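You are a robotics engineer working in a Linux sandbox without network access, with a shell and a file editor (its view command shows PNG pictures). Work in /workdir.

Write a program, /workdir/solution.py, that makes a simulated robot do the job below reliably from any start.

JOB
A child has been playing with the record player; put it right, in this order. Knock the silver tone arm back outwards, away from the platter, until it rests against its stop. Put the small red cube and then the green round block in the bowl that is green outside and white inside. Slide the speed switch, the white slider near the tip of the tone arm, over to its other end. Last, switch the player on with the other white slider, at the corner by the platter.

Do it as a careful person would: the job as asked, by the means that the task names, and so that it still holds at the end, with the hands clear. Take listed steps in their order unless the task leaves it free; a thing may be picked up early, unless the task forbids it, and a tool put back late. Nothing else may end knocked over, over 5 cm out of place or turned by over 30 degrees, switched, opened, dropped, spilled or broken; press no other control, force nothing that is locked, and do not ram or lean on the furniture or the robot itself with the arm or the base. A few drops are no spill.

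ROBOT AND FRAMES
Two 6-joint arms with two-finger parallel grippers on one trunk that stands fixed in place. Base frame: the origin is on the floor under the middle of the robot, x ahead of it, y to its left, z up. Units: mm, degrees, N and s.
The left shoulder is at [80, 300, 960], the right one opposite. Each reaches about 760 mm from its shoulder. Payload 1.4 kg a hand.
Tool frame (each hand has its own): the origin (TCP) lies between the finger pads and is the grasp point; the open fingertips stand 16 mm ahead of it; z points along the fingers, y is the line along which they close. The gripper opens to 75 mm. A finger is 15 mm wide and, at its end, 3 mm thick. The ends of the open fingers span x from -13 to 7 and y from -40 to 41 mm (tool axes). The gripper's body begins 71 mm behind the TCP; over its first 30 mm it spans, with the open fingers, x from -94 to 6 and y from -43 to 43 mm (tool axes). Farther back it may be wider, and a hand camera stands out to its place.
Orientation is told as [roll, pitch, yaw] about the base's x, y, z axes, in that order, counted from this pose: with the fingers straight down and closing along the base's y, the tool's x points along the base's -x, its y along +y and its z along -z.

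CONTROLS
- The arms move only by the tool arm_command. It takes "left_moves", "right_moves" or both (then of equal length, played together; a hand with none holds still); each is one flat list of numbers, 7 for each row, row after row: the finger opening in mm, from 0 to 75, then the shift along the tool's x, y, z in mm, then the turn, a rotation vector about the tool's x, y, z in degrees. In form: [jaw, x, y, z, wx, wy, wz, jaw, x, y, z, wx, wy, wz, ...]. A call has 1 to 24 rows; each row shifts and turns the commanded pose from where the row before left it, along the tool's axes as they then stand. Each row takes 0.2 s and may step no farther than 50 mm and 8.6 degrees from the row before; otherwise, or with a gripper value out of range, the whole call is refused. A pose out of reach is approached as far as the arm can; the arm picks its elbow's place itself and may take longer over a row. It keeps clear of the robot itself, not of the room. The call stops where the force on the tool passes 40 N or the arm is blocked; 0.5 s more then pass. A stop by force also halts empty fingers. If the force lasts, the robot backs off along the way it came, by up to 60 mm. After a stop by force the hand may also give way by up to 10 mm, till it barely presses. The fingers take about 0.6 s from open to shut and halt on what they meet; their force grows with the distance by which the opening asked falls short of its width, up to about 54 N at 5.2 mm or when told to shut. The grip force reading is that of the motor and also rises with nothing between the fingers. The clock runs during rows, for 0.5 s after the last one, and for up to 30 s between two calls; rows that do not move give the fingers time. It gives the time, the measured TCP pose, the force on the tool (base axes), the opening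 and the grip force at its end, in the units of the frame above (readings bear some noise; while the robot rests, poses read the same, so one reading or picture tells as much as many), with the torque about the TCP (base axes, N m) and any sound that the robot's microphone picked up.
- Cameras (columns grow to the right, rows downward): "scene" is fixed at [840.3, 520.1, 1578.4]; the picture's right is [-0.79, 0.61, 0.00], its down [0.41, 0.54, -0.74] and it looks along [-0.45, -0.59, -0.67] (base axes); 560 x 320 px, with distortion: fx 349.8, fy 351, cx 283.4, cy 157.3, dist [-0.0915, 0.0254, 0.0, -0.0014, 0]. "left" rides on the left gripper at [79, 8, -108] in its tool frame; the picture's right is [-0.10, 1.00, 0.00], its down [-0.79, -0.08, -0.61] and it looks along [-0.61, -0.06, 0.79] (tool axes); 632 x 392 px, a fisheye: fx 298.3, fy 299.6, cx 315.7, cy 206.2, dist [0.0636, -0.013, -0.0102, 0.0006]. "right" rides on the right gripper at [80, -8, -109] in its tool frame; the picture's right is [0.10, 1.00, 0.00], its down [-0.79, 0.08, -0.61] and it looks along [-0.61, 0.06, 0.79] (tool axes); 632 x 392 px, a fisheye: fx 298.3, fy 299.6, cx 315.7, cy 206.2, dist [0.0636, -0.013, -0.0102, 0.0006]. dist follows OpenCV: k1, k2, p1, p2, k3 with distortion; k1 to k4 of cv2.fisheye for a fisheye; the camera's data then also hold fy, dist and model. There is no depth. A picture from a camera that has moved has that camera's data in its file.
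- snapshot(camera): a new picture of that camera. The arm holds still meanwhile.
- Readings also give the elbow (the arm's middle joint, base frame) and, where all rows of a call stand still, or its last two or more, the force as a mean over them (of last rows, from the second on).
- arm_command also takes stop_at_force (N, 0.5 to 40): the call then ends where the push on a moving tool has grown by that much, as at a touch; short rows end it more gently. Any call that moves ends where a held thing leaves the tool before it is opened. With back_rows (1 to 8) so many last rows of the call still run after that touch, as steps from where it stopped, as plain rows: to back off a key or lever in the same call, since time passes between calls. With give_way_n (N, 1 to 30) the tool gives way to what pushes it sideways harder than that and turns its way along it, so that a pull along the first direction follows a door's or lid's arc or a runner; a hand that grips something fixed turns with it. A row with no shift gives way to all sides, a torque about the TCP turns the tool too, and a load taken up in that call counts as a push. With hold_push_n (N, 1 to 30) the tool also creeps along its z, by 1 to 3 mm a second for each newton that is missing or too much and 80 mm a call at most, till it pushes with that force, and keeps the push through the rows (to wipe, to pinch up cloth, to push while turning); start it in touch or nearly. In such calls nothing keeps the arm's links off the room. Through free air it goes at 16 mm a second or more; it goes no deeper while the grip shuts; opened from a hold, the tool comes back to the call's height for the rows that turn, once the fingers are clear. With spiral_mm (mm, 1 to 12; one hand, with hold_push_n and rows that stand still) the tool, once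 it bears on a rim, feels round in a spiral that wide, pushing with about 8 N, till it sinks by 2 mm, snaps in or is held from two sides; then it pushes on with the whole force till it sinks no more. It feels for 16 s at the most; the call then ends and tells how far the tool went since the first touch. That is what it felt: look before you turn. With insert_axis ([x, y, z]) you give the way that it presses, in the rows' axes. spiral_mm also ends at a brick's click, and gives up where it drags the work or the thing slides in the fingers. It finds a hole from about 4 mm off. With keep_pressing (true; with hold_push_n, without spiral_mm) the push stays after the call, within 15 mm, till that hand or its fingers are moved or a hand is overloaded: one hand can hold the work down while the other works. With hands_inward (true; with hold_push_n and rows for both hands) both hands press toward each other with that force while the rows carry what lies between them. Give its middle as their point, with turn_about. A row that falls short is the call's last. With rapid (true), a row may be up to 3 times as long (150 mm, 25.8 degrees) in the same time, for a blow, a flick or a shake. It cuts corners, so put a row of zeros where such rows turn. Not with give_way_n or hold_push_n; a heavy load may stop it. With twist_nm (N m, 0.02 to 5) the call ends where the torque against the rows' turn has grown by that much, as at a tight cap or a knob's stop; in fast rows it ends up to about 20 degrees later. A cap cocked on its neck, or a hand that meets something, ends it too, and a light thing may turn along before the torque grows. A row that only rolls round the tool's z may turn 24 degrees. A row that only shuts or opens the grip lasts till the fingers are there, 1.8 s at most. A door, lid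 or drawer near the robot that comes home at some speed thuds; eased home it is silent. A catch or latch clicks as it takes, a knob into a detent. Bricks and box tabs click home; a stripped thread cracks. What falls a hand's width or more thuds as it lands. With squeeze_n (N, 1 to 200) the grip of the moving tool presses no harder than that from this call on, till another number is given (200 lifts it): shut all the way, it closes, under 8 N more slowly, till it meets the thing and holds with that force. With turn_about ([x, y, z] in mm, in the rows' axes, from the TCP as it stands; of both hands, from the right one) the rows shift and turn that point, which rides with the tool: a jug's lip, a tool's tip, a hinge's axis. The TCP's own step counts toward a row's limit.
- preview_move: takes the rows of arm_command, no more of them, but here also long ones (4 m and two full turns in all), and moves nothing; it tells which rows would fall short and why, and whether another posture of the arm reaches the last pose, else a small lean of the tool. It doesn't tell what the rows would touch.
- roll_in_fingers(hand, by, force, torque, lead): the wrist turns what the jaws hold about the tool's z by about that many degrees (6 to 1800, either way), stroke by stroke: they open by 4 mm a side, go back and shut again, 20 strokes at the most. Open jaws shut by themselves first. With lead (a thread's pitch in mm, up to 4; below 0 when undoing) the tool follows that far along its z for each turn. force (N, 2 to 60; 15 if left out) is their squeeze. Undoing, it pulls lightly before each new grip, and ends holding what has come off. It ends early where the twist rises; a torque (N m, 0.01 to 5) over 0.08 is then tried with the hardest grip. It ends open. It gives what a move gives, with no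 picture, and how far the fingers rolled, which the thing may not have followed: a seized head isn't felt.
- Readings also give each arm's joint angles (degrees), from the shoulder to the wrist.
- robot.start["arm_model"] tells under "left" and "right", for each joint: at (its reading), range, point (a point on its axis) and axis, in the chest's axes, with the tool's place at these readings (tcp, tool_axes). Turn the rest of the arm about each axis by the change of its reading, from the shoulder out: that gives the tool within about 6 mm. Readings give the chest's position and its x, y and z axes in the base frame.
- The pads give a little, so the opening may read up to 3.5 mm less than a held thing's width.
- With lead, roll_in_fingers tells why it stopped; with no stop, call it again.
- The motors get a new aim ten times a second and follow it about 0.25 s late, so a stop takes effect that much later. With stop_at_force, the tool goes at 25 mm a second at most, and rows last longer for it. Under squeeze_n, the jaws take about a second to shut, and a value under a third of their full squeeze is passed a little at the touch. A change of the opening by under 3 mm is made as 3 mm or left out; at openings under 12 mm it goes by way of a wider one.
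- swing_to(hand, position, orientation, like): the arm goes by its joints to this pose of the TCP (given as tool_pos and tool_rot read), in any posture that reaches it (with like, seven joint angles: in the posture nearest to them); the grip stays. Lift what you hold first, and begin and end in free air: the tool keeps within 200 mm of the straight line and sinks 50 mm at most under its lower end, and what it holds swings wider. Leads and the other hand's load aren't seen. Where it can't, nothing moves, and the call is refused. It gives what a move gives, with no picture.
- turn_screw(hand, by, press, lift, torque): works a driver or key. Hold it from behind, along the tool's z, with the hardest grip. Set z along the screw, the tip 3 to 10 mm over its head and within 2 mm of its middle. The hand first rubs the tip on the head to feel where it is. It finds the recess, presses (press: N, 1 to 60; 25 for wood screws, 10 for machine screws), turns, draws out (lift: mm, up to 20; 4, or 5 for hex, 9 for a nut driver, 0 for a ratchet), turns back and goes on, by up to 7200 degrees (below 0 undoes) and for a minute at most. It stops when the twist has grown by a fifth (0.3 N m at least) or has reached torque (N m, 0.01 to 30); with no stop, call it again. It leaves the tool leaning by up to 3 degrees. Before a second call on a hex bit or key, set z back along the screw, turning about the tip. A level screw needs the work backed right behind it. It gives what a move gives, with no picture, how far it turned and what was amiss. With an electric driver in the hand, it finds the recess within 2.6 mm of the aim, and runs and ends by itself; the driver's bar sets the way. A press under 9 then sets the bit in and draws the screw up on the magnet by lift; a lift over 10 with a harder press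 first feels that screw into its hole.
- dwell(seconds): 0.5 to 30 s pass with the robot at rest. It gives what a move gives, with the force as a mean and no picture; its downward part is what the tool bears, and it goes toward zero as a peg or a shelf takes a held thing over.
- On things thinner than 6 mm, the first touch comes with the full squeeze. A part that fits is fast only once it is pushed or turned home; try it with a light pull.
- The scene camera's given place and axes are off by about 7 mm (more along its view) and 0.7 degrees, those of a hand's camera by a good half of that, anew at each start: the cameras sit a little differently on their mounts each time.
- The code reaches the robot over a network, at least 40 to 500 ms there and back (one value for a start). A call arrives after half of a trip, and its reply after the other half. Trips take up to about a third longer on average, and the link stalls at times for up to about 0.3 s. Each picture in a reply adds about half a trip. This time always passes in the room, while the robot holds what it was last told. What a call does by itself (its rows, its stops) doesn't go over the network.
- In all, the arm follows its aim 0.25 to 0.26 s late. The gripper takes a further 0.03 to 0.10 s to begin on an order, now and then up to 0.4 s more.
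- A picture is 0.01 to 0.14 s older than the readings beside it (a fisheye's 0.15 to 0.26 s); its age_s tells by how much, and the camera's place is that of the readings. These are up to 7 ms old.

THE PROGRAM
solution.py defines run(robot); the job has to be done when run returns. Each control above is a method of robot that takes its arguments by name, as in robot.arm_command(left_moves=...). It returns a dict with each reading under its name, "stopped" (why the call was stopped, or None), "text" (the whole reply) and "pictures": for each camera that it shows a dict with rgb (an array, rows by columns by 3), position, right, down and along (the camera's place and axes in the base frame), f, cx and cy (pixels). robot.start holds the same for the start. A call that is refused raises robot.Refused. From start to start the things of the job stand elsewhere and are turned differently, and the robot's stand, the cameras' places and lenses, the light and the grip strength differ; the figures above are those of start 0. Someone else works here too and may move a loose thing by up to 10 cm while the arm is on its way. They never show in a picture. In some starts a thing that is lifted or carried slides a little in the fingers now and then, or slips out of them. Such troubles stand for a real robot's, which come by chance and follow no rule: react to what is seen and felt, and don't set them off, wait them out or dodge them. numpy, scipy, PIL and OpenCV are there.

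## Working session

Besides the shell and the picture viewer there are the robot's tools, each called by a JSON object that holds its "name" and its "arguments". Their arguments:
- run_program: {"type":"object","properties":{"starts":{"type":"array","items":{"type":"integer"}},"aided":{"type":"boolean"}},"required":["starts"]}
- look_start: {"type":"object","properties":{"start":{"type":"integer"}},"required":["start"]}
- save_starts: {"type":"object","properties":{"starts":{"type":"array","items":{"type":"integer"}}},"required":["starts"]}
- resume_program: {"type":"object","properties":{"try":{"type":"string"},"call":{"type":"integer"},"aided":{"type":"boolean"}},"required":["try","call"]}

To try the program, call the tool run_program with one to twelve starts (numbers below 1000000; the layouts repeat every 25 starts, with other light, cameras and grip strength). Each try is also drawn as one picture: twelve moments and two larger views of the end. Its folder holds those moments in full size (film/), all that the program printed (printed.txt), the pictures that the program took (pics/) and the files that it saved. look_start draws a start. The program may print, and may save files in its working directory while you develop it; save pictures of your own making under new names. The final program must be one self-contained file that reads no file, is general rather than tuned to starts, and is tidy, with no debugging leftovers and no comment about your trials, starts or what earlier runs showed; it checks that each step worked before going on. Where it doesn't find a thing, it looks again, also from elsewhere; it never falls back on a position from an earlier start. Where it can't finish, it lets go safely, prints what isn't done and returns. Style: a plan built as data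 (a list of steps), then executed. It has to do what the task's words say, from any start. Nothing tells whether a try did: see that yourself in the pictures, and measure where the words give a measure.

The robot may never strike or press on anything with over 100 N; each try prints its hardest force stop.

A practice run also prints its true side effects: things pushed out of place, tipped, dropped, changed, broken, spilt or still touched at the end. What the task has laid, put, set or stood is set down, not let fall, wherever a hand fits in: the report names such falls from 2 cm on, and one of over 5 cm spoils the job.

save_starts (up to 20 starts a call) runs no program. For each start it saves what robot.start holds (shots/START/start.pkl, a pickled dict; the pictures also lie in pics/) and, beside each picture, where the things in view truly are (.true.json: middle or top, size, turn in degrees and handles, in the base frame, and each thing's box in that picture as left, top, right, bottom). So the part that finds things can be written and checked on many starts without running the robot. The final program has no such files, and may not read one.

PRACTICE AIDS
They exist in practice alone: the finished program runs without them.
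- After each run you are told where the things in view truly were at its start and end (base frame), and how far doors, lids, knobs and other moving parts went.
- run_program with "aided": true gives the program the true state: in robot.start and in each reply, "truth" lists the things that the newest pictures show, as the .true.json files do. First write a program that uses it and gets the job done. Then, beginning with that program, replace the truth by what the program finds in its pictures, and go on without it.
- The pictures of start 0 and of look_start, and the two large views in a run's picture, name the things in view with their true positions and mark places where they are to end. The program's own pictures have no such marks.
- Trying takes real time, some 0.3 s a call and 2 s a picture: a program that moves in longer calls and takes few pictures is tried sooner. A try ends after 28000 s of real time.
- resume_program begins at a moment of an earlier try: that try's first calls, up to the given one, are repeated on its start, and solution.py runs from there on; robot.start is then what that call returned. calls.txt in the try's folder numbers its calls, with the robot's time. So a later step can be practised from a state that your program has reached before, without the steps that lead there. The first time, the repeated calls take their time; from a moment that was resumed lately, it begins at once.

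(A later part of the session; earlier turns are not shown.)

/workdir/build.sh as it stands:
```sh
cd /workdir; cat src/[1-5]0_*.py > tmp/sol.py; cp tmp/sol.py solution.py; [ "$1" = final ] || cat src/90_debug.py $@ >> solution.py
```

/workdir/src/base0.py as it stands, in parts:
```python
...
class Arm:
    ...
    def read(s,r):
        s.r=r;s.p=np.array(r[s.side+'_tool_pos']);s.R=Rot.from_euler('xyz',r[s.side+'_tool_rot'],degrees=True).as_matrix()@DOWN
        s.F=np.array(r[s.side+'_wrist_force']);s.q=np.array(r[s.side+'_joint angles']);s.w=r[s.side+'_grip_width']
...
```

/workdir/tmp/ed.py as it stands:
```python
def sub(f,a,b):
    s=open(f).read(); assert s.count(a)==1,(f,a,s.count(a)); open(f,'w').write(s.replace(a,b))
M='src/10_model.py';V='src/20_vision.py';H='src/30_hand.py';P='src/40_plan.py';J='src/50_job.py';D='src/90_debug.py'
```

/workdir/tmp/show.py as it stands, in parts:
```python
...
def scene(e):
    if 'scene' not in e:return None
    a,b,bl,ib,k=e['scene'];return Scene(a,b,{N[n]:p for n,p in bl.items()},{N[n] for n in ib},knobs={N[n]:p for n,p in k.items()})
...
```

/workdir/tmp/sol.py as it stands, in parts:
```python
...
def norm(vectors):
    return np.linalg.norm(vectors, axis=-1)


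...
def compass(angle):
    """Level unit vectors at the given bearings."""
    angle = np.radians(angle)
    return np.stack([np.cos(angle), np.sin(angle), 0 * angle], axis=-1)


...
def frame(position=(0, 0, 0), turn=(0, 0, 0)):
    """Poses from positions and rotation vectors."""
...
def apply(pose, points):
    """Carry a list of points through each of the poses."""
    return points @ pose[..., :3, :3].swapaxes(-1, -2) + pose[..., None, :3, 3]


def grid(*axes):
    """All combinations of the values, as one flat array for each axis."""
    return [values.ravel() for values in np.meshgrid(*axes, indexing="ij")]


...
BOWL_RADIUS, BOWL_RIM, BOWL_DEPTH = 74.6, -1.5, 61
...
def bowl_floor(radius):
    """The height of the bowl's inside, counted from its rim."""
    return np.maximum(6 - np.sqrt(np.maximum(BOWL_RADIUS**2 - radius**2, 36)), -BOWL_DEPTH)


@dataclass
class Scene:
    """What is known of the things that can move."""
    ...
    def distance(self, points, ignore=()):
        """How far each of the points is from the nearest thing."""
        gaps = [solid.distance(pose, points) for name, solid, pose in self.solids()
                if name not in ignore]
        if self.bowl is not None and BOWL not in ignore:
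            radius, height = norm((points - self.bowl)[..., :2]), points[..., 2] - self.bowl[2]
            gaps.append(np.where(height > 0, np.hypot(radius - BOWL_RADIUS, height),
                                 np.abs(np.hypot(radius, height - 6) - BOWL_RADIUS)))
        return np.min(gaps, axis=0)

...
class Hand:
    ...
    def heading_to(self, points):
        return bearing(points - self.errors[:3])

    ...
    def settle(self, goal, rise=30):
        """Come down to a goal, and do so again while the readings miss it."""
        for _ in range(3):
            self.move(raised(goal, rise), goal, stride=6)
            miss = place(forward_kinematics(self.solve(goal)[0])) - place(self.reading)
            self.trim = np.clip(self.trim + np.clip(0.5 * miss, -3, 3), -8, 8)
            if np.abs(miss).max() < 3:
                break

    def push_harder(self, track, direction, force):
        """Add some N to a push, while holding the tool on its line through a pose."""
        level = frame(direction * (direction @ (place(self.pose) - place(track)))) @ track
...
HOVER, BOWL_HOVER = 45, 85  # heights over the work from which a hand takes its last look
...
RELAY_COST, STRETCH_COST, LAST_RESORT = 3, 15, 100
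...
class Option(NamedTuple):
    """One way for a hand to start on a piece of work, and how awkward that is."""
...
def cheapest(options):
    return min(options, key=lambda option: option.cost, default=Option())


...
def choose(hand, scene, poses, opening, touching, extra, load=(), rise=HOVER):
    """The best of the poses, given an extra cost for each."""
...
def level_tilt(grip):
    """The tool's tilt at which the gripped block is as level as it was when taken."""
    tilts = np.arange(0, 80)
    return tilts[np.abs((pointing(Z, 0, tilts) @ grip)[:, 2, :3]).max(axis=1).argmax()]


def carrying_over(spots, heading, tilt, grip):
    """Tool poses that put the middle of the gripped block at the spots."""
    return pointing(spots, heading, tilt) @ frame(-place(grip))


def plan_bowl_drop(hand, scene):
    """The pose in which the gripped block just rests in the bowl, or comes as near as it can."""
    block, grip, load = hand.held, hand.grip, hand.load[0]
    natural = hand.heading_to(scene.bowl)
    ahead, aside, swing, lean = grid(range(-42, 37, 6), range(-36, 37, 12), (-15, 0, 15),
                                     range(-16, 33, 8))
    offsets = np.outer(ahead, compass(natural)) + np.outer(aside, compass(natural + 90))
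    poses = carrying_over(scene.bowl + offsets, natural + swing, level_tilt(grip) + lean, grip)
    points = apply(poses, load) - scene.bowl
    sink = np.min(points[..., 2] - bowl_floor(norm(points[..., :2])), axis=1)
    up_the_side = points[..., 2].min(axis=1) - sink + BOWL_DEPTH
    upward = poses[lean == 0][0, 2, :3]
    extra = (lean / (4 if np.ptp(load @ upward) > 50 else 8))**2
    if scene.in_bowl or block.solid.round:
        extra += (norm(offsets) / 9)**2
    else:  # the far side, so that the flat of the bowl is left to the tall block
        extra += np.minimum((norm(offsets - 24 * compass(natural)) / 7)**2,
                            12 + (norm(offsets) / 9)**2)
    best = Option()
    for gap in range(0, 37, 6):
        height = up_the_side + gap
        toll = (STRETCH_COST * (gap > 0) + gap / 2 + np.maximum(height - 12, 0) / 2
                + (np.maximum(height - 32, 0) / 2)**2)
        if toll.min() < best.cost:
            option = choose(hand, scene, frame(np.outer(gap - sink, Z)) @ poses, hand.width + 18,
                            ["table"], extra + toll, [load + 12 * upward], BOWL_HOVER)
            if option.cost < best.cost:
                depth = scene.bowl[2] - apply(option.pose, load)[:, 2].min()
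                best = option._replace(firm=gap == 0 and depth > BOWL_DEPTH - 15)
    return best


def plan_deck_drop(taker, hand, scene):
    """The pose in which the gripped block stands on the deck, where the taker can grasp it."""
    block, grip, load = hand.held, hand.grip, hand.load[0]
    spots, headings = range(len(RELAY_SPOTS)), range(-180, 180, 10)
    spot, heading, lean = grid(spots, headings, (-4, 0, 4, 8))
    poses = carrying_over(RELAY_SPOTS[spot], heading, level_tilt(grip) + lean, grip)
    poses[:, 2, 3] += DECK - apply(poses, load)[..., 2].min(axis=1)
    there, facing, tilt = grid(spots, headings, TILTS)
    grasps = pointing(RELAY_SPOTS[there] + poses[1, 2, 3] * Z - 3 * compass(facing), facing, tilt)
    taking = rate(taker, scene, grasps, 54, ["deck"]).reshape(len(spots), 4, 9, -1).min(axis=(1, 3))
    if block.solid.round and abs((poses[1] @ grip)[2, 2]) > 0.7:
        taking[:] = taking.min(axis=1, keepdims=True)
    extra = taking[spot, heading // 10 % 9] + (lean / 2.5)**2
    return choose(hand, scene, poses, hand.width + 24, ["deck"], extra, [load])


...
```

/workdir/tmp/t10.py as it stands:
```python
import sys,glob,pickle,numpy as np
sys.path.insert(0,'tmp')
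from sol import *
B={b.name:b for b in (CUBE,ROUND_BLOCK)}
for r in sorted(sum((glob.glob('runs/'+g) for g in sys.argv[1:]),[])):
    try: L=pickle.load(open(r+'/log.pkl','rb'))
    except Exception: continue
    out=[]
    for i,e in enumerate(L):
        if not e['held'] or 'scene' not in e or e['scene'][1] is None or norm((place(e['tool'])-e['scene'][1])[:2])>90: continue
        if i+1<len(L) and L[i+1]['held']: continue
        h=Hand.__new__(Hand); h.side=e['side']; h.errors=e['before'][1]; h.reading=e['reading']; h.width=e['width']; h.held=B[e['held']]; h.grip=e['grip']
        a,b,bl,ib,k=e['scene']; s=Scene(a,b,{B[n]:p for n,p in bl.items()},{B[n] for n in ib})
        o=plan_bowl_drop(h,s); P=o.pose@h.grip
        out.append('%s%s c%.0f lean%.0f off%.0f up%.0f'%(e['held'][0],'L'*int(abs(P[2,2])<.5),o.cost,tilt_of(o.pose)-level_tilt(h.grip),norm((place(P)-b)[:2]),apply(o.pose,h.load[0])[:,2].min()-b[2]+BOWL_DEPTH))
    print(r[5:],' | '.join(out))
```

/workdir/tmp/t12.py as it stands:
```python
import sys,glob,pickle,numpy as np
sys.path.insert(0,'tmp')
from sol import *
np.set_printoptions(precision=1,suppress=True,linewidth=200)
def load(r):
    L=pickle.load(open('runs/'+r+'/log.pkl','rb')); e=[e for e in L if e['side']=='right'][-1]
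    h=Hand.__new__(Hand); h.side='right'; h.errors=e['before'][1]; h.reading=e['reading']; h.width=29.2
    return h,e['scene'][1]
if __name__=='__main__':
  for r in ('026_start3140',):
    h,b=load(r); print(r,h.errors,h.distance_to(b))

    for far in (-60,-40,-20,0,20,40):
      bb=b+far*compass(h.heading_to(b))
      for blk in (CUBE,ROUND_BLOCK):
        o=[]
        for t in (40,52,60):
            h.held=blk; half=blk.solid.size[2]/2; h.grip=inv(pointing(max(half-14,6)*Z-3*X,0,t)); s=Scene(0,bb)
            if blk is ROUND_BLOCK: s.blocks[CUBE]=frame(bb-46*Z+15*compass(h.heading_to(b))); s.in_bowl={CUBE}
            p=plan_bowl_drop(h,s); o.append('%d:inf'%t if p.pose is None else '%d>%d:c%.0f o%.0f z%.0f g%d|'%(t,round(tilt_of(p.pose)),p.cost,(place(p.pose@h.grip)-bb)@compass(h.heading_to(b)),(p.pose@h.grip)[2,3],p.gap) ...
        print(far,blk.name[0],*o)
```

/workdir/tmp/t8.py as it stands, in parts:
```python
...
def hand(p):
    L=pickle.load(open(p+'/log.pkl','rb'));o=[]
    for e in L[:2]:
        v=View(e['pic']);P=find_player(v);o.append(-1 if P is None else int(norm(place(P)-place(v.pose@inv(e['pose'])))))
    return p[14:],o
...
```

```bash
cd /workdir && awk -F'|' '$1>=52 && $1<=78' runs/028_start3140/log.txt | grep -v " grip " | sed 's/gre\[[^ ]* up[^ ]*//; s/ speed.*//; s/arm[-0-9.]* //' | cut -c1-110
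```

```text
52|136  look#14 r [-165.0,-278.2,67.4]h-39 t63 d [8.1,2.7,-1.2] 0.9 75 0.74
52|136    sees
53|140   move r [-277.1,-218.8,193.3]h-39 t44 miss [-0.4,0.6,0.9] F[-0.6,-0.1,-2.9] w29.2
54|140  look#15 r [-279.3,-218.2,194.7]h-39 t44 d [-1.8,-0.0,0.4] 0.2 135 0.71
54|140    sees bowl[-132.1,-347.1,-0.2] 
54|140 plan plan_bowl_drop cost 55.1 turn 0 r[-169.0,-332.3,-22.4]h-54 t64~ 1.4s
55|147   move r [-186.0,-308.9,62.6]h-54 t64 miss [-0.5,0.7,-0.4] F[-7.5,-0.5,0.5] w29.2
56|147  look#16 r [-186.5,-308.2,62.3]h-54 t64 d [0.0,0.0,0.0] 0.0 0 0.00
56|147    sees
56|147 plan plan_bowl_drop cost 53.7 turn 0 r[-169.0,-332.3,-22.4]h-54 t64~ 1.4s
58|155   move r [-169.0,-332.3,-12.4]h-54 t64 miss [1.4,-2.8,11.0] F[-9.2,0.2,1.9] w29.2
60|162   move r [-169.0,-332.3,-12.4]h-54 t64 miss [1.8,-2.3,9.5] F[-4.6,0.6,2.7] w29.2
62|169   move r [-169.0,-332.3,-12.4]h-54 t64 miss [0.9,-0.3,8.8] F[-7.7,0.4,3.0] w29.2
63|171   move r [-169.0,-332.3,-22.4]h-54 t64 miss [3.9,-2.3,17.8] F[-7.5,0.5,4.0] w29.2
64|173   relax [-162.7,-334.3,-4.2]h-54 t69 F[6.9,0.3,-0.2] w29.2
65|177   move r [-186.0,-308.9,62.6]h-54 t64 miss [-3.2,4.3,-14.9] F[7.0,-0.9,-1.4] w29.2
65|177 >>> Trouble: something is in the way of the red cube.
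65|177 plan plan_bowl_drop cost 55.2 turn 0 r[-169.0,-332.3,-22.4]h-54 t64~ 1.4s
66|181   move r [-186.0,-308.9,62.6]h-54 t64 miss [-4.9,2.7,-15.3] F[-5.5,0.4,-1.0] w29.2
67|181  look#17 r [-190.9,-306.2,47.3]h-54 t63 d [0.0,0.0,0.0] 0.0 0 0.00
67|181    sees
68|186   move r [-277.5,-220.4,193.3]h-39 t44 miss [-3.4,1.9,-13.8] F[-5.0,-1.1,-3.0] w29.2
69|186  look#18 r [-280.8,-219.0,179.0]h-39 t43 d [0.1,-0.5,-0.6] 0.1 149 0.76
69|186    sees bowl[-137.5,-344.8,-1.1] 
69|186 plan plan_bowl_drop cost 66.2 turn 0 r[-169.5,-334.3,-24.2]h-39 t64~ 1.6s
70|193   move r [-191.2,-316.7,60.8]h-39 t64 miss [-3.8,4.1,-10.0] F[-7.1,0.4,0.4] w29.2
71|193  look#19 r [-195.0,-312.6,50.7]h-39 t63 d [0.0,0.0,0.0] 0.0 0 0.00
71|193    sees
71|193 plan plan_bowl_drop cost 53.7 turn 0 r[-174.0,-329.9,-23.7]h-54 t64~ 1.4s
72|197   move r [-190.6,-307.1,61.3]h-54 t64 miss [-3.1,4.1,-11.9] F[-5.0,-1.0,-0.5] w29.2
73|197  look#20 r [-193.7,-303.0,49.4]h-54 t63 d [0.0,0.0,0.0] 0.0 0 0.00
73|197    sees
73|197 plan plan_bowl_drop cost 53.9 turn 0 r[-159.5,-312.0,-23.7]h-24 t64~ 1.5s
74|202   move r [-185.2,-300.5,61.3]h-24 t64 miss [-3.1,4.1,-10.2] F[-1.5,1.4,1.3] w29.2
75|202  look#21 r [-188.4,-296.4,51.1]h-24 t64 d [0.0,0.0,0.0] 0.0 0 0.00
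75|202    sees
75|202 plan plan_bowl_drop cost 53.5 turn 0 r[-174.2,-330.0,-23.7]h-54 t64~ 1.5s
76|207   move r [-190.7,-307.2,61.3]h-54 t64 miss [-3.0,4.2,-13.2] F[-5.5,-0.9,-0.2] w29.2
77|207  look#22 r [-193.7,-303.0,48.1]h-54 t63 d [0.0,0.0,0.0] 0.0 0 0.00
77|207    sees
77|207 plan plan_bowl_drop cost 53.5 turn 0 r[-174.1,-329.9,-23.7]h-54 t64~ 1.6s
78|214   move r [-174.1,-329.9,-13.7]h-54 t64 miss [2.5,0.4,9.6] F[-7.3,0.0,2.8] w29.2
```

View /workdir/runs/028_start3140/film.png

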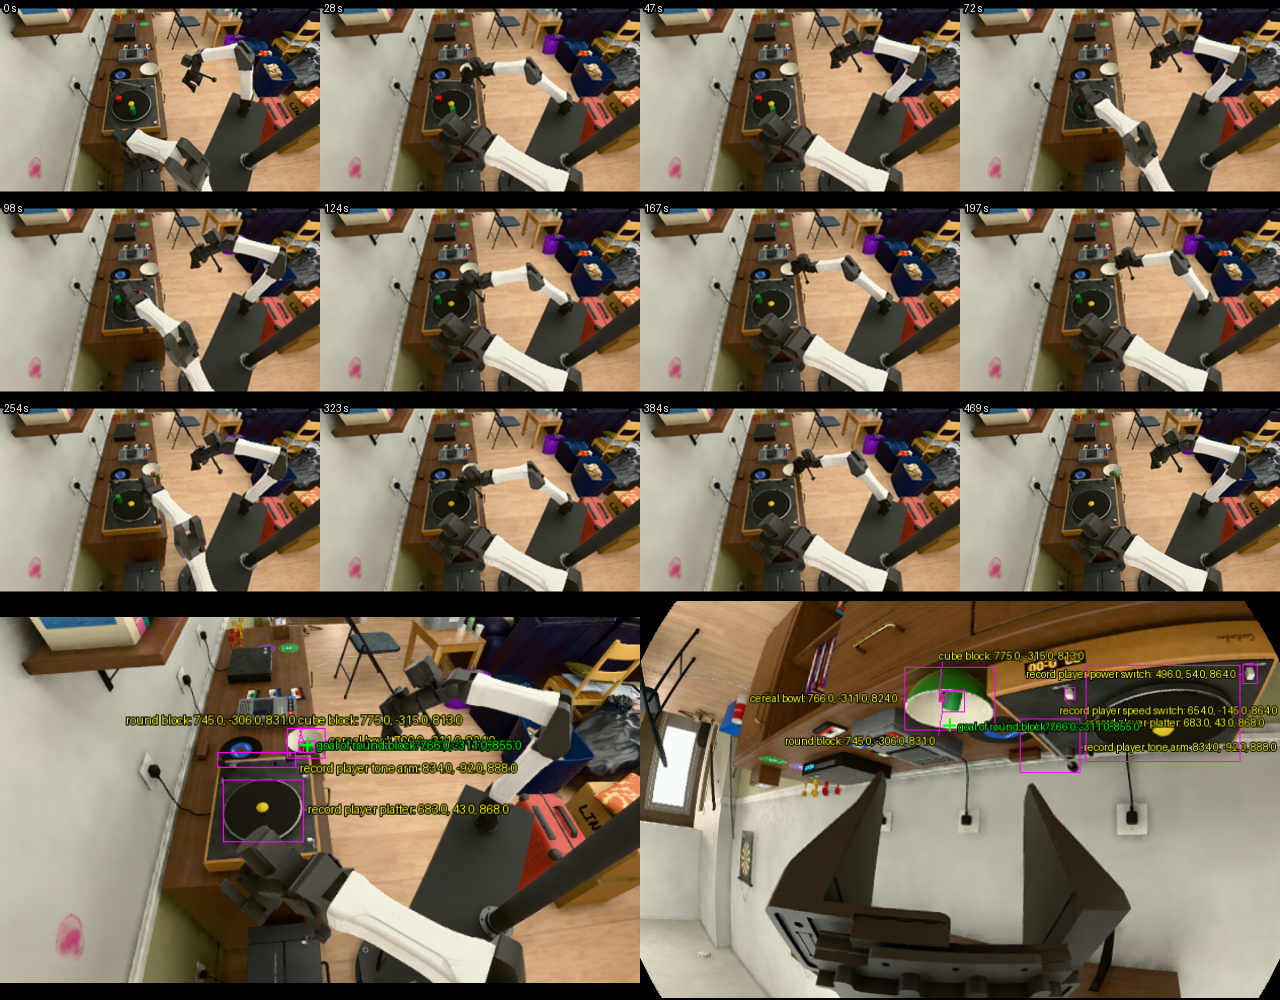

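```bash
cd /workdir && cat > tmp/e.py <<'EOF'
import sys; sys.path.insert(0,'tmp')
from ed import *
s=open(P).read(); a=s.index('def plan_bowl_drop'); b=s.index('def plan_deck_drop')
s=s[:a]+'''def plan_bowl_drop(hand, scene):
    """The pose in which the gripped block just rests on the bottom of the bowl.

    Where the hand cannot get that far, it is the lowest that keeps off the bowl's side.
    """
    block, grip, load = hand.held, hand.grip, hand.load[0]
    natural = hand.heading_to(scene.bowl)
    ahead, aside, swing, lean = grid(range(-42, 37, 6), range(-36, 37, 12), (-15, 0, 15),
                                     (-16, -8, *range(0, 33, 4)))
    offsets = np.outer(ahead, compass(natural)) + np.outer(aside, compass(natural + 90))
    poses = carrying_over(scene.bowl + offsets, natural + swing, level_tilt(grip) + lean, grip)
    points = apply(poses, load) - scene.bowl
    radii, heights = norm(points[..., :2]), points[..., 2]
    upward = poses[lean == 0][0, 2, :3]
    extra = (lean / (4 if np.ptp(load @ upward) > 50 else 8))**2
    if scene.in_bowl or block.solid.round:
        extra += (norm(offsets) / 9)**2
    else:  # rather the far side, so that the flat of the bowl is left to the tall block
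        extra += np.minimum((norm(offsets - 24 * compass(natural)) / 7)**2, STRETCH_COST)
    best = Option()
    for gap in range(0, 37, 4):
        sink = np.min(heights - bowl_floor(radii + 5 * bool(gap)), axis=1) - gap
        fall = heights.min(axis=1) - sink + BOWL_DEPTH
        if gap:
            toll, clear = STRETCH_COST + fall / 2 + (np.maximum(fall - 30, 0) / 2)**2, load
        else:
            toll, clear = np.where(fall < 15, 0, np.inf), load + 12 * upward
        if toll.min() < best.cost:
            option = choose(hand, scene, frame(np.outer(-sink, Z)) @ poses, hand.width + 18,
                            ["table"], extra + toll, [clear], BOWL_HOVER)
            best = cheapest([best, option._replace(firm=not gap)])
    return best


'''+s[b:]
open(P,'w').write(s)
sub(H,'''        """Come down to a goal, and do so again while the readings miss it."""
        for _ in range(3):''','''        """Come down to a goal, and do so again while the readings miss it."""
        trim = self.trim
        for _ in range(3):''')
sub(H,'''            if np.abs(miss).max() < 3:
                break
''','''            if np.abs(miss).max() < 3:
                break
        if np.abs(miss).max() > 6:  # held up by something, which says nothing about the arm
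            self.trim = trim
''')
EOF
python3 tmp/e.py; sh build.sh; sed -i "s/p.gap/not p.firm/" tmp/t12.py; time python3 tmp/t12.py; time python3 tmp/t10.py '018_*' '02[0-2]*' | cut -c1-90
```

```text
026_start3140 [-715.   134.5  107.3  -39.6    1.    -0.    -4.3    1.     0.4    0.4    0.6   -2. ] 756.6796615200756
-60 r 40>52:c30 o-18 z-35 g0| 52>52:c27 o-30 z-38 g0| 60>52:c27 o-30 z-37 g0|
-60 g 40>48:c21 o-30 z-26 g0| 52>52:c15 o-24 z-29 g0| 60>60:c15 o-24 z-29 g0|
-40 r 40>56:c31 o-36 z-34 g0| 52>52:c33 o-30 z-38 g0| 60>60:c28 o-30 z-34 g0|
-40 g 40>52:c31 o-30 z-27 g0| 52>56:c18 o-24 z-29 g0| 60>60:c15 o-24 z-29 g0|
-20 r 40>56:c36 o-36 z-34 g0| 52>60:c49 o-30 z-30 g1| 60>60:c29 o-30 z-34 g0|
-20 g 40>56:c44 o-30 z-28 g0| 52>60:c25 o-24 z-28 g0| 60>60:c21 o-24 z-29 g0|
0 r 40>64:c66 o-36 z-27 g1| 52>60:c64 o-42 z-17 g1| 60>64:c63 o-30 z-26 g1|
0 g 40>60:c61 o-42 z-21 g0| 52>60:c37 o-42 z-16 g0| 60>64:c35 o-36 z-21 g0|
20 r 40>68:c82 o-42 z-18 g1| 52>68:c84 o-36 z-13 g1| 60>68:c79 o-42 z-13 g1|
20 g 40>64:c86 o-42 z-23 g0| 52>68:c64 o-42 z-19 g0| 60>68:c53 o-42 z-16 g0|
40 r 40:inf 52>76:c138 o-42 z-1 g1| 60>76:c130 o-42 z-3 g1|
40 g 40>72:c146 o-42 z-3 g1| 52>76:c117 o-36 z-3 g1| 60>76:c100 o-36 z-8 g1|
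018_start109 r c6 lean-8 off24 up4 | g c16 lean0 off30 up7
018_start112 r c6 lean0 off24 up5 | g c10 lean0 off24 up3
018_start203 r c6 lean-0 off30 up9 | g c5 lean-0 off18 up0
018_start217 r c5 lean0 off30 up9 | g c6 lean0 off18 up0
018_start309 r c7 lean0 off30 up9 | g c5 lean0 off18 up0
020_start101 r c3 lean-0 off24 up5 | g c8 lean-0 off24 up3
020_start104 r c4 lean-8 off24 up4 | g c11 lean-0 off24 up3
020_start109 r c3 lean-0 off24 up5 | g c4 lean0 off12 up0
021_start103 r c7 lean-0 off30 up9 | gL c34 lean0 off18 up9
021_start105 r c9 lean8 off30 up6 | gL c27 lean20 off27 up12
021_start109 r c4 lean-0 off24 up5
022_start103 r c7 lean0 off24 up5 | gL c35 lean0 off18 up9
022_start105 r c9 lean8 off30 up7 | gL c18 lean8 off24 up13
real	0m44.542s
user	0m44.306s
sys	0m0.330s

real	0m17.557s
user	0m17.138s
sys	0m0.570s
```

```bash
cd /workdir && cat > tmp/e.py <<'EOF'
import sys; sys.path.insert(0,'tmp')
from ed import *
sub(M,'''            radius, height = norm((points - self.bowl)[..., :2]), points[..., 2] - self.bowl[2]
            gaps.append(np.where(height > 0, np.hypot(radius - BOWL_RADIUS, height),
                                 np.abs(np.hypot(radius, height - 6) - BOWL_RADIUS)))
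''','''            gaps.append(bowl_distance(points - self.bowl))
''')
sub(M,'''@dataclass
class Scene:''','''def bowl_distance(points):
    """How far points are from the bowl's wall, taken too thick for a finger to straddle."""
    radius, height, half_wall = norm(points[..., :2]), points[..., 2], 5
    outward = np.hypot(radius, np.minimum(height, 0) - 6) - BOWL_RADIUS
    beside = np.abs(outward - half_wall) - half_wall
    return np.where(height > 0, np.hypot(np.maximum(beside, 0), height), beside)


@dataclass
class Scene:''')
EOF
python3 tmp/e.py; sh build.sh; sed -i "s/c%.0f lean%.0f off/c%.0f t%.0f lean%.0f off/; s/o.cost,tilt_of(o.pose)-/o.cost,tilt_of(o.pose),tilt_of(o.pose)-/" tmp/t10.py; (python3 tmp/t12.py > tmp/o12.txt &  python3 tmp/t10.py '018_*' '02[0-6]*' | cut -c1-90; wait; cat tmp/o12.txt)
```

```text
018_start109 r c7 t36 lean-8 off24 up4 | g c16 t48 lean0 off30 up7
018_start112 r c9 t45 lean0 off12 up0 | g c10 t45 lean0 off24 up3
018_start203 r c8 t36 lean-0 off24 up5 | g c5 t36 lean-0 off18 up0
018_start217 r c5 t40 lean0 off24 up5 | g c6 t40 lean0 off18 up0
018_start309 r c8 t36 lean0 off24 up5 | g c5 t47 lean0 off18 up0
020_start101 r c5 t32 lean-0 off24 up5 | g c8 t32 lean-0 off24 up3
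020_start104 r c5 t41 lean-8 off18 up0 | g c11 t32 lean-0 off24 up3
020_start109 r c4 t44 lean-0 off18 up1 | g c4 t48 lean0 off12 up0
021_start103 r c9 t44 lean-0 off24 up5 | gL c35 t32 lean-16 off18 up9
021_start105 r c9 t36 lean4 off24 up3 | gL c34 t32 lean-0 off18 up25
021_start109 r c6 t44 lean-0 off18 up1
022_start103 r c9 t44 lean0 off18 up1 | gL c36 t32 lean-16 off18 up13
022_start105 r c9 t36 lean4 off24 up3 | gL c18 t40 lean8 off24 up13
026_start3140 
026_start64013 r c7 t40 lean-8 off24 up3 | g c9 t32 lean-0 off24 up3
026_start3140 [-715.   134.5  107.3  -39.6    1.    -0.    -4.3    1.     0.4    0.4    0.6   -2. ] 756.6796615200756
-60 r 40>60:c38 o12 z-27 g1| 52>60:c34 o12 z-30 g1| 60>60:c34 o12 z-30 g1|
-60 g 40>48:c21 o-30 z-26 g0| 52>52:c15 o-24 z-29 g0| 60>60:c16 o-24 z-29 g0|
-40 r 40>56:c55 o-24 z-19 g1| 52>64:c50 o12 z-21 g1| 60>64:c49 o6 z-18 g1|
-40 g 40>52:c32 o-30 z-27 g0| 52>56:c18 o-24 z-29 g0| 60>60:c16 o-24 z-29 g0|
-20 r 40>60:c62 o-30 z-11 g1| 52>60:c58 o-24 z-19 g1| 60>60:c58 o-24 z-19 g1|
-20 g 40>56:c47 o-42 z-19 g0| 52>60:c25 o-24 z-30 g0| 60>60:c21 o-24 z-29 g0|
0 r 40>64:c76 o-36 z-11 g1| 52>64:c69 o-36 z-13 g1| 60>64:c71 o-36 z-12 g1|
0 g 40>60:c77 o-36 z-14 g1| 52>60:c37 o-42 z-16 g0| 60>64:c35 o-36 z-21 g0|
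20 r 40>68:c99 o-36 z-7 g1| 52>68:c90 o-36 z-9 g1| 60>72:c93 o-36 z-9 g1|
20 g 40>64:c105 o-42 z-7 g1| 52>68:c81 o-36 z-12 g1| 60>68:c53 o-42 z-16 g0|
40 r 40:inf 52>76:c138 o-42 z-1 g1| 60>76:c130 o-42 z-3 g1|
40 g 40>72:c146 o-42 z-3 g1| 52>76:c117 o-36 z-3 g1| 60>76:c100 o-36 z-8 g1|
```

{"name": "run_program", "arguments": {"starts": [3140], "aided": true}}

```text
start 3140: the program ran to its end; ended at 259 s after 105 calls; force stops 0; side effects: none; picture: runs/029_start3140/film.png
truly, at the start (base frame, mm): record player tone arm middle [821.0, -67.0, 888.0], turned to 22.0 degrees (shut 0.0, open 47.0); cube block middle [765.0, 64.0, 890.0], turned -147.0 degrees; cereal bowl middle [796.0, -311.0, 824.0], turned 122.0 degrees; round block middle [624.0, 91.0, 905.0], turned 130.0 degrees; record player speed switch middle [664.0, -158.0, 864.0], slid to 16.0 (shut 0.0, open 16.0); record player power switch middle [486.0, 67.0, 864.0], slid to 0.0 (shut 0.0, open 16.0); paper shredder switch middle [407.0, 240.0, 517.0], slid to 0.0 (shut 0.0, open 16.0); record player platter middle [683.0, 43.0, 868.0], turned to -0.0 degrees (shut 0.0, open 360.0); record player middle [708.0, 12.0, 835.0], turned -52.0 degrees
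truly, at the end (base frame, mm): record player tone arm middle [834.0, -92.0, 888.0], turned to 0.0 degrees (shut 0.0, open 47.0); cube block middle [784.0, -319.0, 813.0], turned 27.0 degrees; cereal bowl middle [794.0, -312.0, 824.0], turned 117.0 degrees; round block middle [738.0, -9.0, 905.0], turned -55.0 degrees; record player speed switch middle [664.0, -158.0, 864.0], slid to 16.0 (shut 0.0, open 16.0); record player power switch middle [486.0, 67.0, 864.0], slid to 0.0 (shut 0.0, open 16.0)
truly, parts that move: record player tone arm turns from 0 (shut) to 47 (open) degrees: 22 at the start, -0 to 22 on the way, 0 at the end; record player speed switch slides from 0 (shut) to 16 (open) mm: 16 at the start, 16 to 16 on the way, 16 at the end; record player power switch slides from 0 (shut) to 16 (open) mm: 0 at the start, 0 to 0 on the way, 0 at the end; paper shredder switch slides from 0 (shut) to 16 (open) mm: 0 at the start, 0 to 0 on the way, 0 at the end; record player platter turns from 0 (shut) to 360 (open) degrees: -0 at the start, -174.9 to 0.5 on the way, -174.9 at the end; record player cue lever slides from 0 (shut) to 16 (open) mm: 0 at the start, 0 to 0 on the way, 0 at the end; cassette recorder record button slides from 0 (shut) to 3 (open) mm: -0 at the start, -0 to -0 on the way, -0 at the end; cassette recorder rewind button slides from 0 (shut) to 3 (open) mm: -0 at the start, -0 to -0 on the way, -0 at the end
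95 Trouble: the left arm stopped: out of reach.
96 Trouble: the left arm stopped: out of reach.
97 Trouble: the left arm stopped: out of reach.
98 Trouble: the left arm stopped: out of reach.
99 Trouble: the left arm stopped: out of reach.
100 Trouble: the left arm stopped: out of reach.
101 Trouble: the left arm stopped: out of reach.
102 Trouble: the left arm stopped: out of reach.
103 Trouble: the left arm stopped: out of reach.
104 Trouble: the left arm stopped: out of reach.
105 Trouble: the left arm stopped: out of reach.
105 Not done: put the red cube in the bowl.
105 Not done: put the green round block in the bowl.
105 Not done: slide the speed switch to its other end.
105 Not done: switch the player on.
105 pics 26 cpu 43
```

```bash
cd /workdir && r=$(ls -d runs/*_start3140 | tail -1); grep -E "bowl_drop|bowl\[|relax|jaws [1-9]|move r \[-1[0-9.]*,-3[0-9.]*,-?[0-9]\.|move r \[-1[0-9.]*,-3[0-9.]*,-" $r/log.txt | awk -F'|' '$1>=48' | sed 's/gre\[[^ ]* up[^ ]*//; s/ speed.*//; s/arm[-0-9.]* //; s/plan plan_//' | cut -c1-100 | head -44
```

```text
48|122   relax [-76.9,88.7,34.6]h-62 t38 F[6.2,-3.8,1.9] w0.0
52|128    sees bowl[-131.6,-344.6,0.6]  red[-73.5,43.9,30.0]y75 up1.00
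60|153 bowl_drop cost 66.0 turn 0 r[-162.2,-320.0,-6.9]h-39 t60~ 3.7s
63|169    sees bowl[-127.2,-348.1,-2.7]
63|169 bowl_drop cost 70.2 turn 0 r[-154.2,-327.1,-8.5]h-39 t64~ 3.4s
65|179   move r [-154.2,-327.1,1.5]h-39 t64 miss [-2.8,-2.0,-1.9] F[-9.9,0.6,-0.2] w29.2
67|187   move r [-154.2,-327.1,1.5]h-39 t64 miss [0.8,0.2,0.4] F[1.3,-0.4,1.5] w29.2
68|189   move r [-154.2,-327.1,-8.5]h-39 t64 miss [-0.2,-0.9,4.8] F[0.4,-0.1,0.3] w29.2
69|190   relax [-154.7,-326.9,-4.8]h-39 t63 F[-6.0,0.3,-0.2] w29.2
70|192   jaws 47 [-154.2,-328.1,-3.6]h-39 t64 F[0.3,-0.3,0.9] w47.2
73|200    sees bowl[-134.0,-346.5,-1.0] 
78|210    sees bowl[-135.8,-344.9,0.2] 
82|220    sees bowl[-134.7,-344.7,-0.4] 
91|241    sees bowl[-133.3,-347.8,-2.0] 
```

```bash
cd /workdir && r=runs/029_start3140; awk -F'|' '$1>=71 && $1<=97' $r/log.txt | grep -vE " move " | sed 's/gre\[[^ ]* up[^ ]*//; s/ speed.*//; s/arm[-0-9.]* //' | cut -c1-190; cat tmp/show.py | head -20
```

```text
73|200  look#18 r [-313.3,-194.5,197.5]h-39 t44 d [-3.2,-1.5,1.1] 0.4 145 0.68
73|200    sees bowl[-134.0,-346.5,-1.0] 
74|200    SCENE sees 
78|210  look#19 l [-230.3,23.1,206.1]h-79 t52 d [-0.1,-0.9,-1.6] 0.4 71 0.60
78|210    sees bowl[-135.8,-344.9,0.2] 
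82|220  look#20 r [-243.4,-75.8,202.5]h-68 t48 d [-0.4,-0.4,0.0] 0.3 86 0.56
82|220    sees bowl[-134.7,-344.7,-0.4] 
83|220    SCENE sees 
87|230  look#21 l [47.8,262.5,217.6]h-108 t62 d [3.5,3.9,0.1] 0.8 83 0.45
87|230    sees 
91|241  look#22 r [-412.2,-282.7,205.4]h-9 t48 d [2.1,-0.4,2.2] 0.4 118 0.56
91|241    sees bowl[-133.3,-347.8,-2.0] 
92|241    SCENE sees 
95|252 STOP None clock: 251.7 left_tool_pos: [188.1, -151.1, 1079.9] left_tool_rot: [-0.9, -56.5, -8.6] left_wrist_force: [2.9, 7.8, -5.1] left_ft_torque: [0.02, 0.04,
95|252 >>> Trouble: the left stopped: out of reach.
96|252 STOP None clock: 252.4 left_tool_pos: [188.2, -150.9, 1080.0] left_tool_rot: [-0.9, -56.5, -8.7] left_wrist_force: [1.6, 2.8, -1.9] left_ft_torque: [0.02, 0.03,
96|252 >>> Trouble: the left stopped: out of reach.
97|253 STOP None clock: 253.2 left_tool_pos: [188.2, -150.9, 1080.0] left_tool_rot: [-0.9, -56.5, -8.7] left_wrist_force: [1.4, 2.3, -1.8] left_ft_torque: [-0.03, 0.04
97|253 >>> Trouble: the left stopped: out of reach.
from dr import *
import pickle,sys
N={b.name:b for b in(CUBE,ROUND_BLOCK,SPEED,POWER)}
def view(e):
    v=View(e['pic']);v.free=np.unpackbits(e['free']).reshape(v.free.shape)>0;v.pose=e['pose'];return v
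def scene(e):
    if 'scene' not in e:return None
    a,b,bl,ib,k=e['scene'];return Scene(a,b,{N[n]:p for n,p in bl.items()},{N[n] for n in ib},knobs={N[n]:p for n,p in k.items()})
if __name__=='__main__':
    L=pickle.load(open(f'runs/{sys.argv[1]}/log.pkl','rb'));I=[int(i) for i in sys.argv[2:]]
    tile([draw(view(L[i]),scene(L[i]),1 if len(I)>2 else 1.4,str(i)) for i in I],min(len(I),2 if len(I)<5 else 3),'tmp/m0.png')
```

```bash
cd /workdir && ls && ls src keep tmp runs | head -120 && wc -l src/* && cat build.sh
```

```text
build.sh
keep
pics
runs
shots
solution.py
src
start0
tmp
keep:
v1.py
v2.py

runs:
002_start5
003_start0
004_start0
005_start8
006_start11
006_start18
006_start3
006_start5
007_start3
008_start3
009_start0
009_start1
009_start18
009_start5
010_start2
010_start4
010_start6
010_start7
010_start8
010_start9
011_start10
011_start11
011_start12
011_start13
011_start14
011_start15
012_start16
012_start17
012_start19
012_start28
013_start26
013_start38
014_start26
018_start109
018_start112
018_start203
018_start217
018_start309
019_start217
020_start101
020_start104
020_start109
021_start103
021_start105
021_start109
022_start103
022_start105
023_start20
023_start21
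023_start22
023_start23
023_start24
024_start12529
024_start1460
024_start271834
024_start333305
024_start4000
024_start45558
024_start51226
024_start6181
024_start7302
024_start808082
024_start90403
024_start999986
025_start140017
025_start2012
025_start3140
025_start420019
025_start58216
025_start64013
025_start700014
025_start9918
026_start3140
026_start64013
028_start3140
029_start3140

src:
10_model.py
20_vision.py
30_hand.py
40_plan.py
50_job.py
90_debug.py
95_slip.py
96_lying.py
97_probe.py
base0.py
e1.py

tmp:
a.png
a1.py
a2.py
bowls.py
cam.py
crop.py
dr.py
e.py
ed.py
f0.py
f1.py
fake.py
fake2.py
fr.py
k.py
k2.py
lay.py
m0.png
m1.png
m2.png
m3.png
mont.py
o1.txt
o12.txt
  382 src/10_model.py
  356 src/20_vision.py
  210 src/30_hand.py
  228 src/40_plan.py
  367 src/50_job.py
   71 src/90_debug.py
   11 src/95_slip.py
    8 src/96_lying.py
    9 src/97_probe.py
   59 src/base0.py
   40 src/e1.py
 1741 total
cd /workdir; cat src/[1-5]0_*.py > tmp/sol.py; cp tmp/sol.py solution.py; [ "$1" = final ] || cat src/90_debug.py $@ >> solution.py
```

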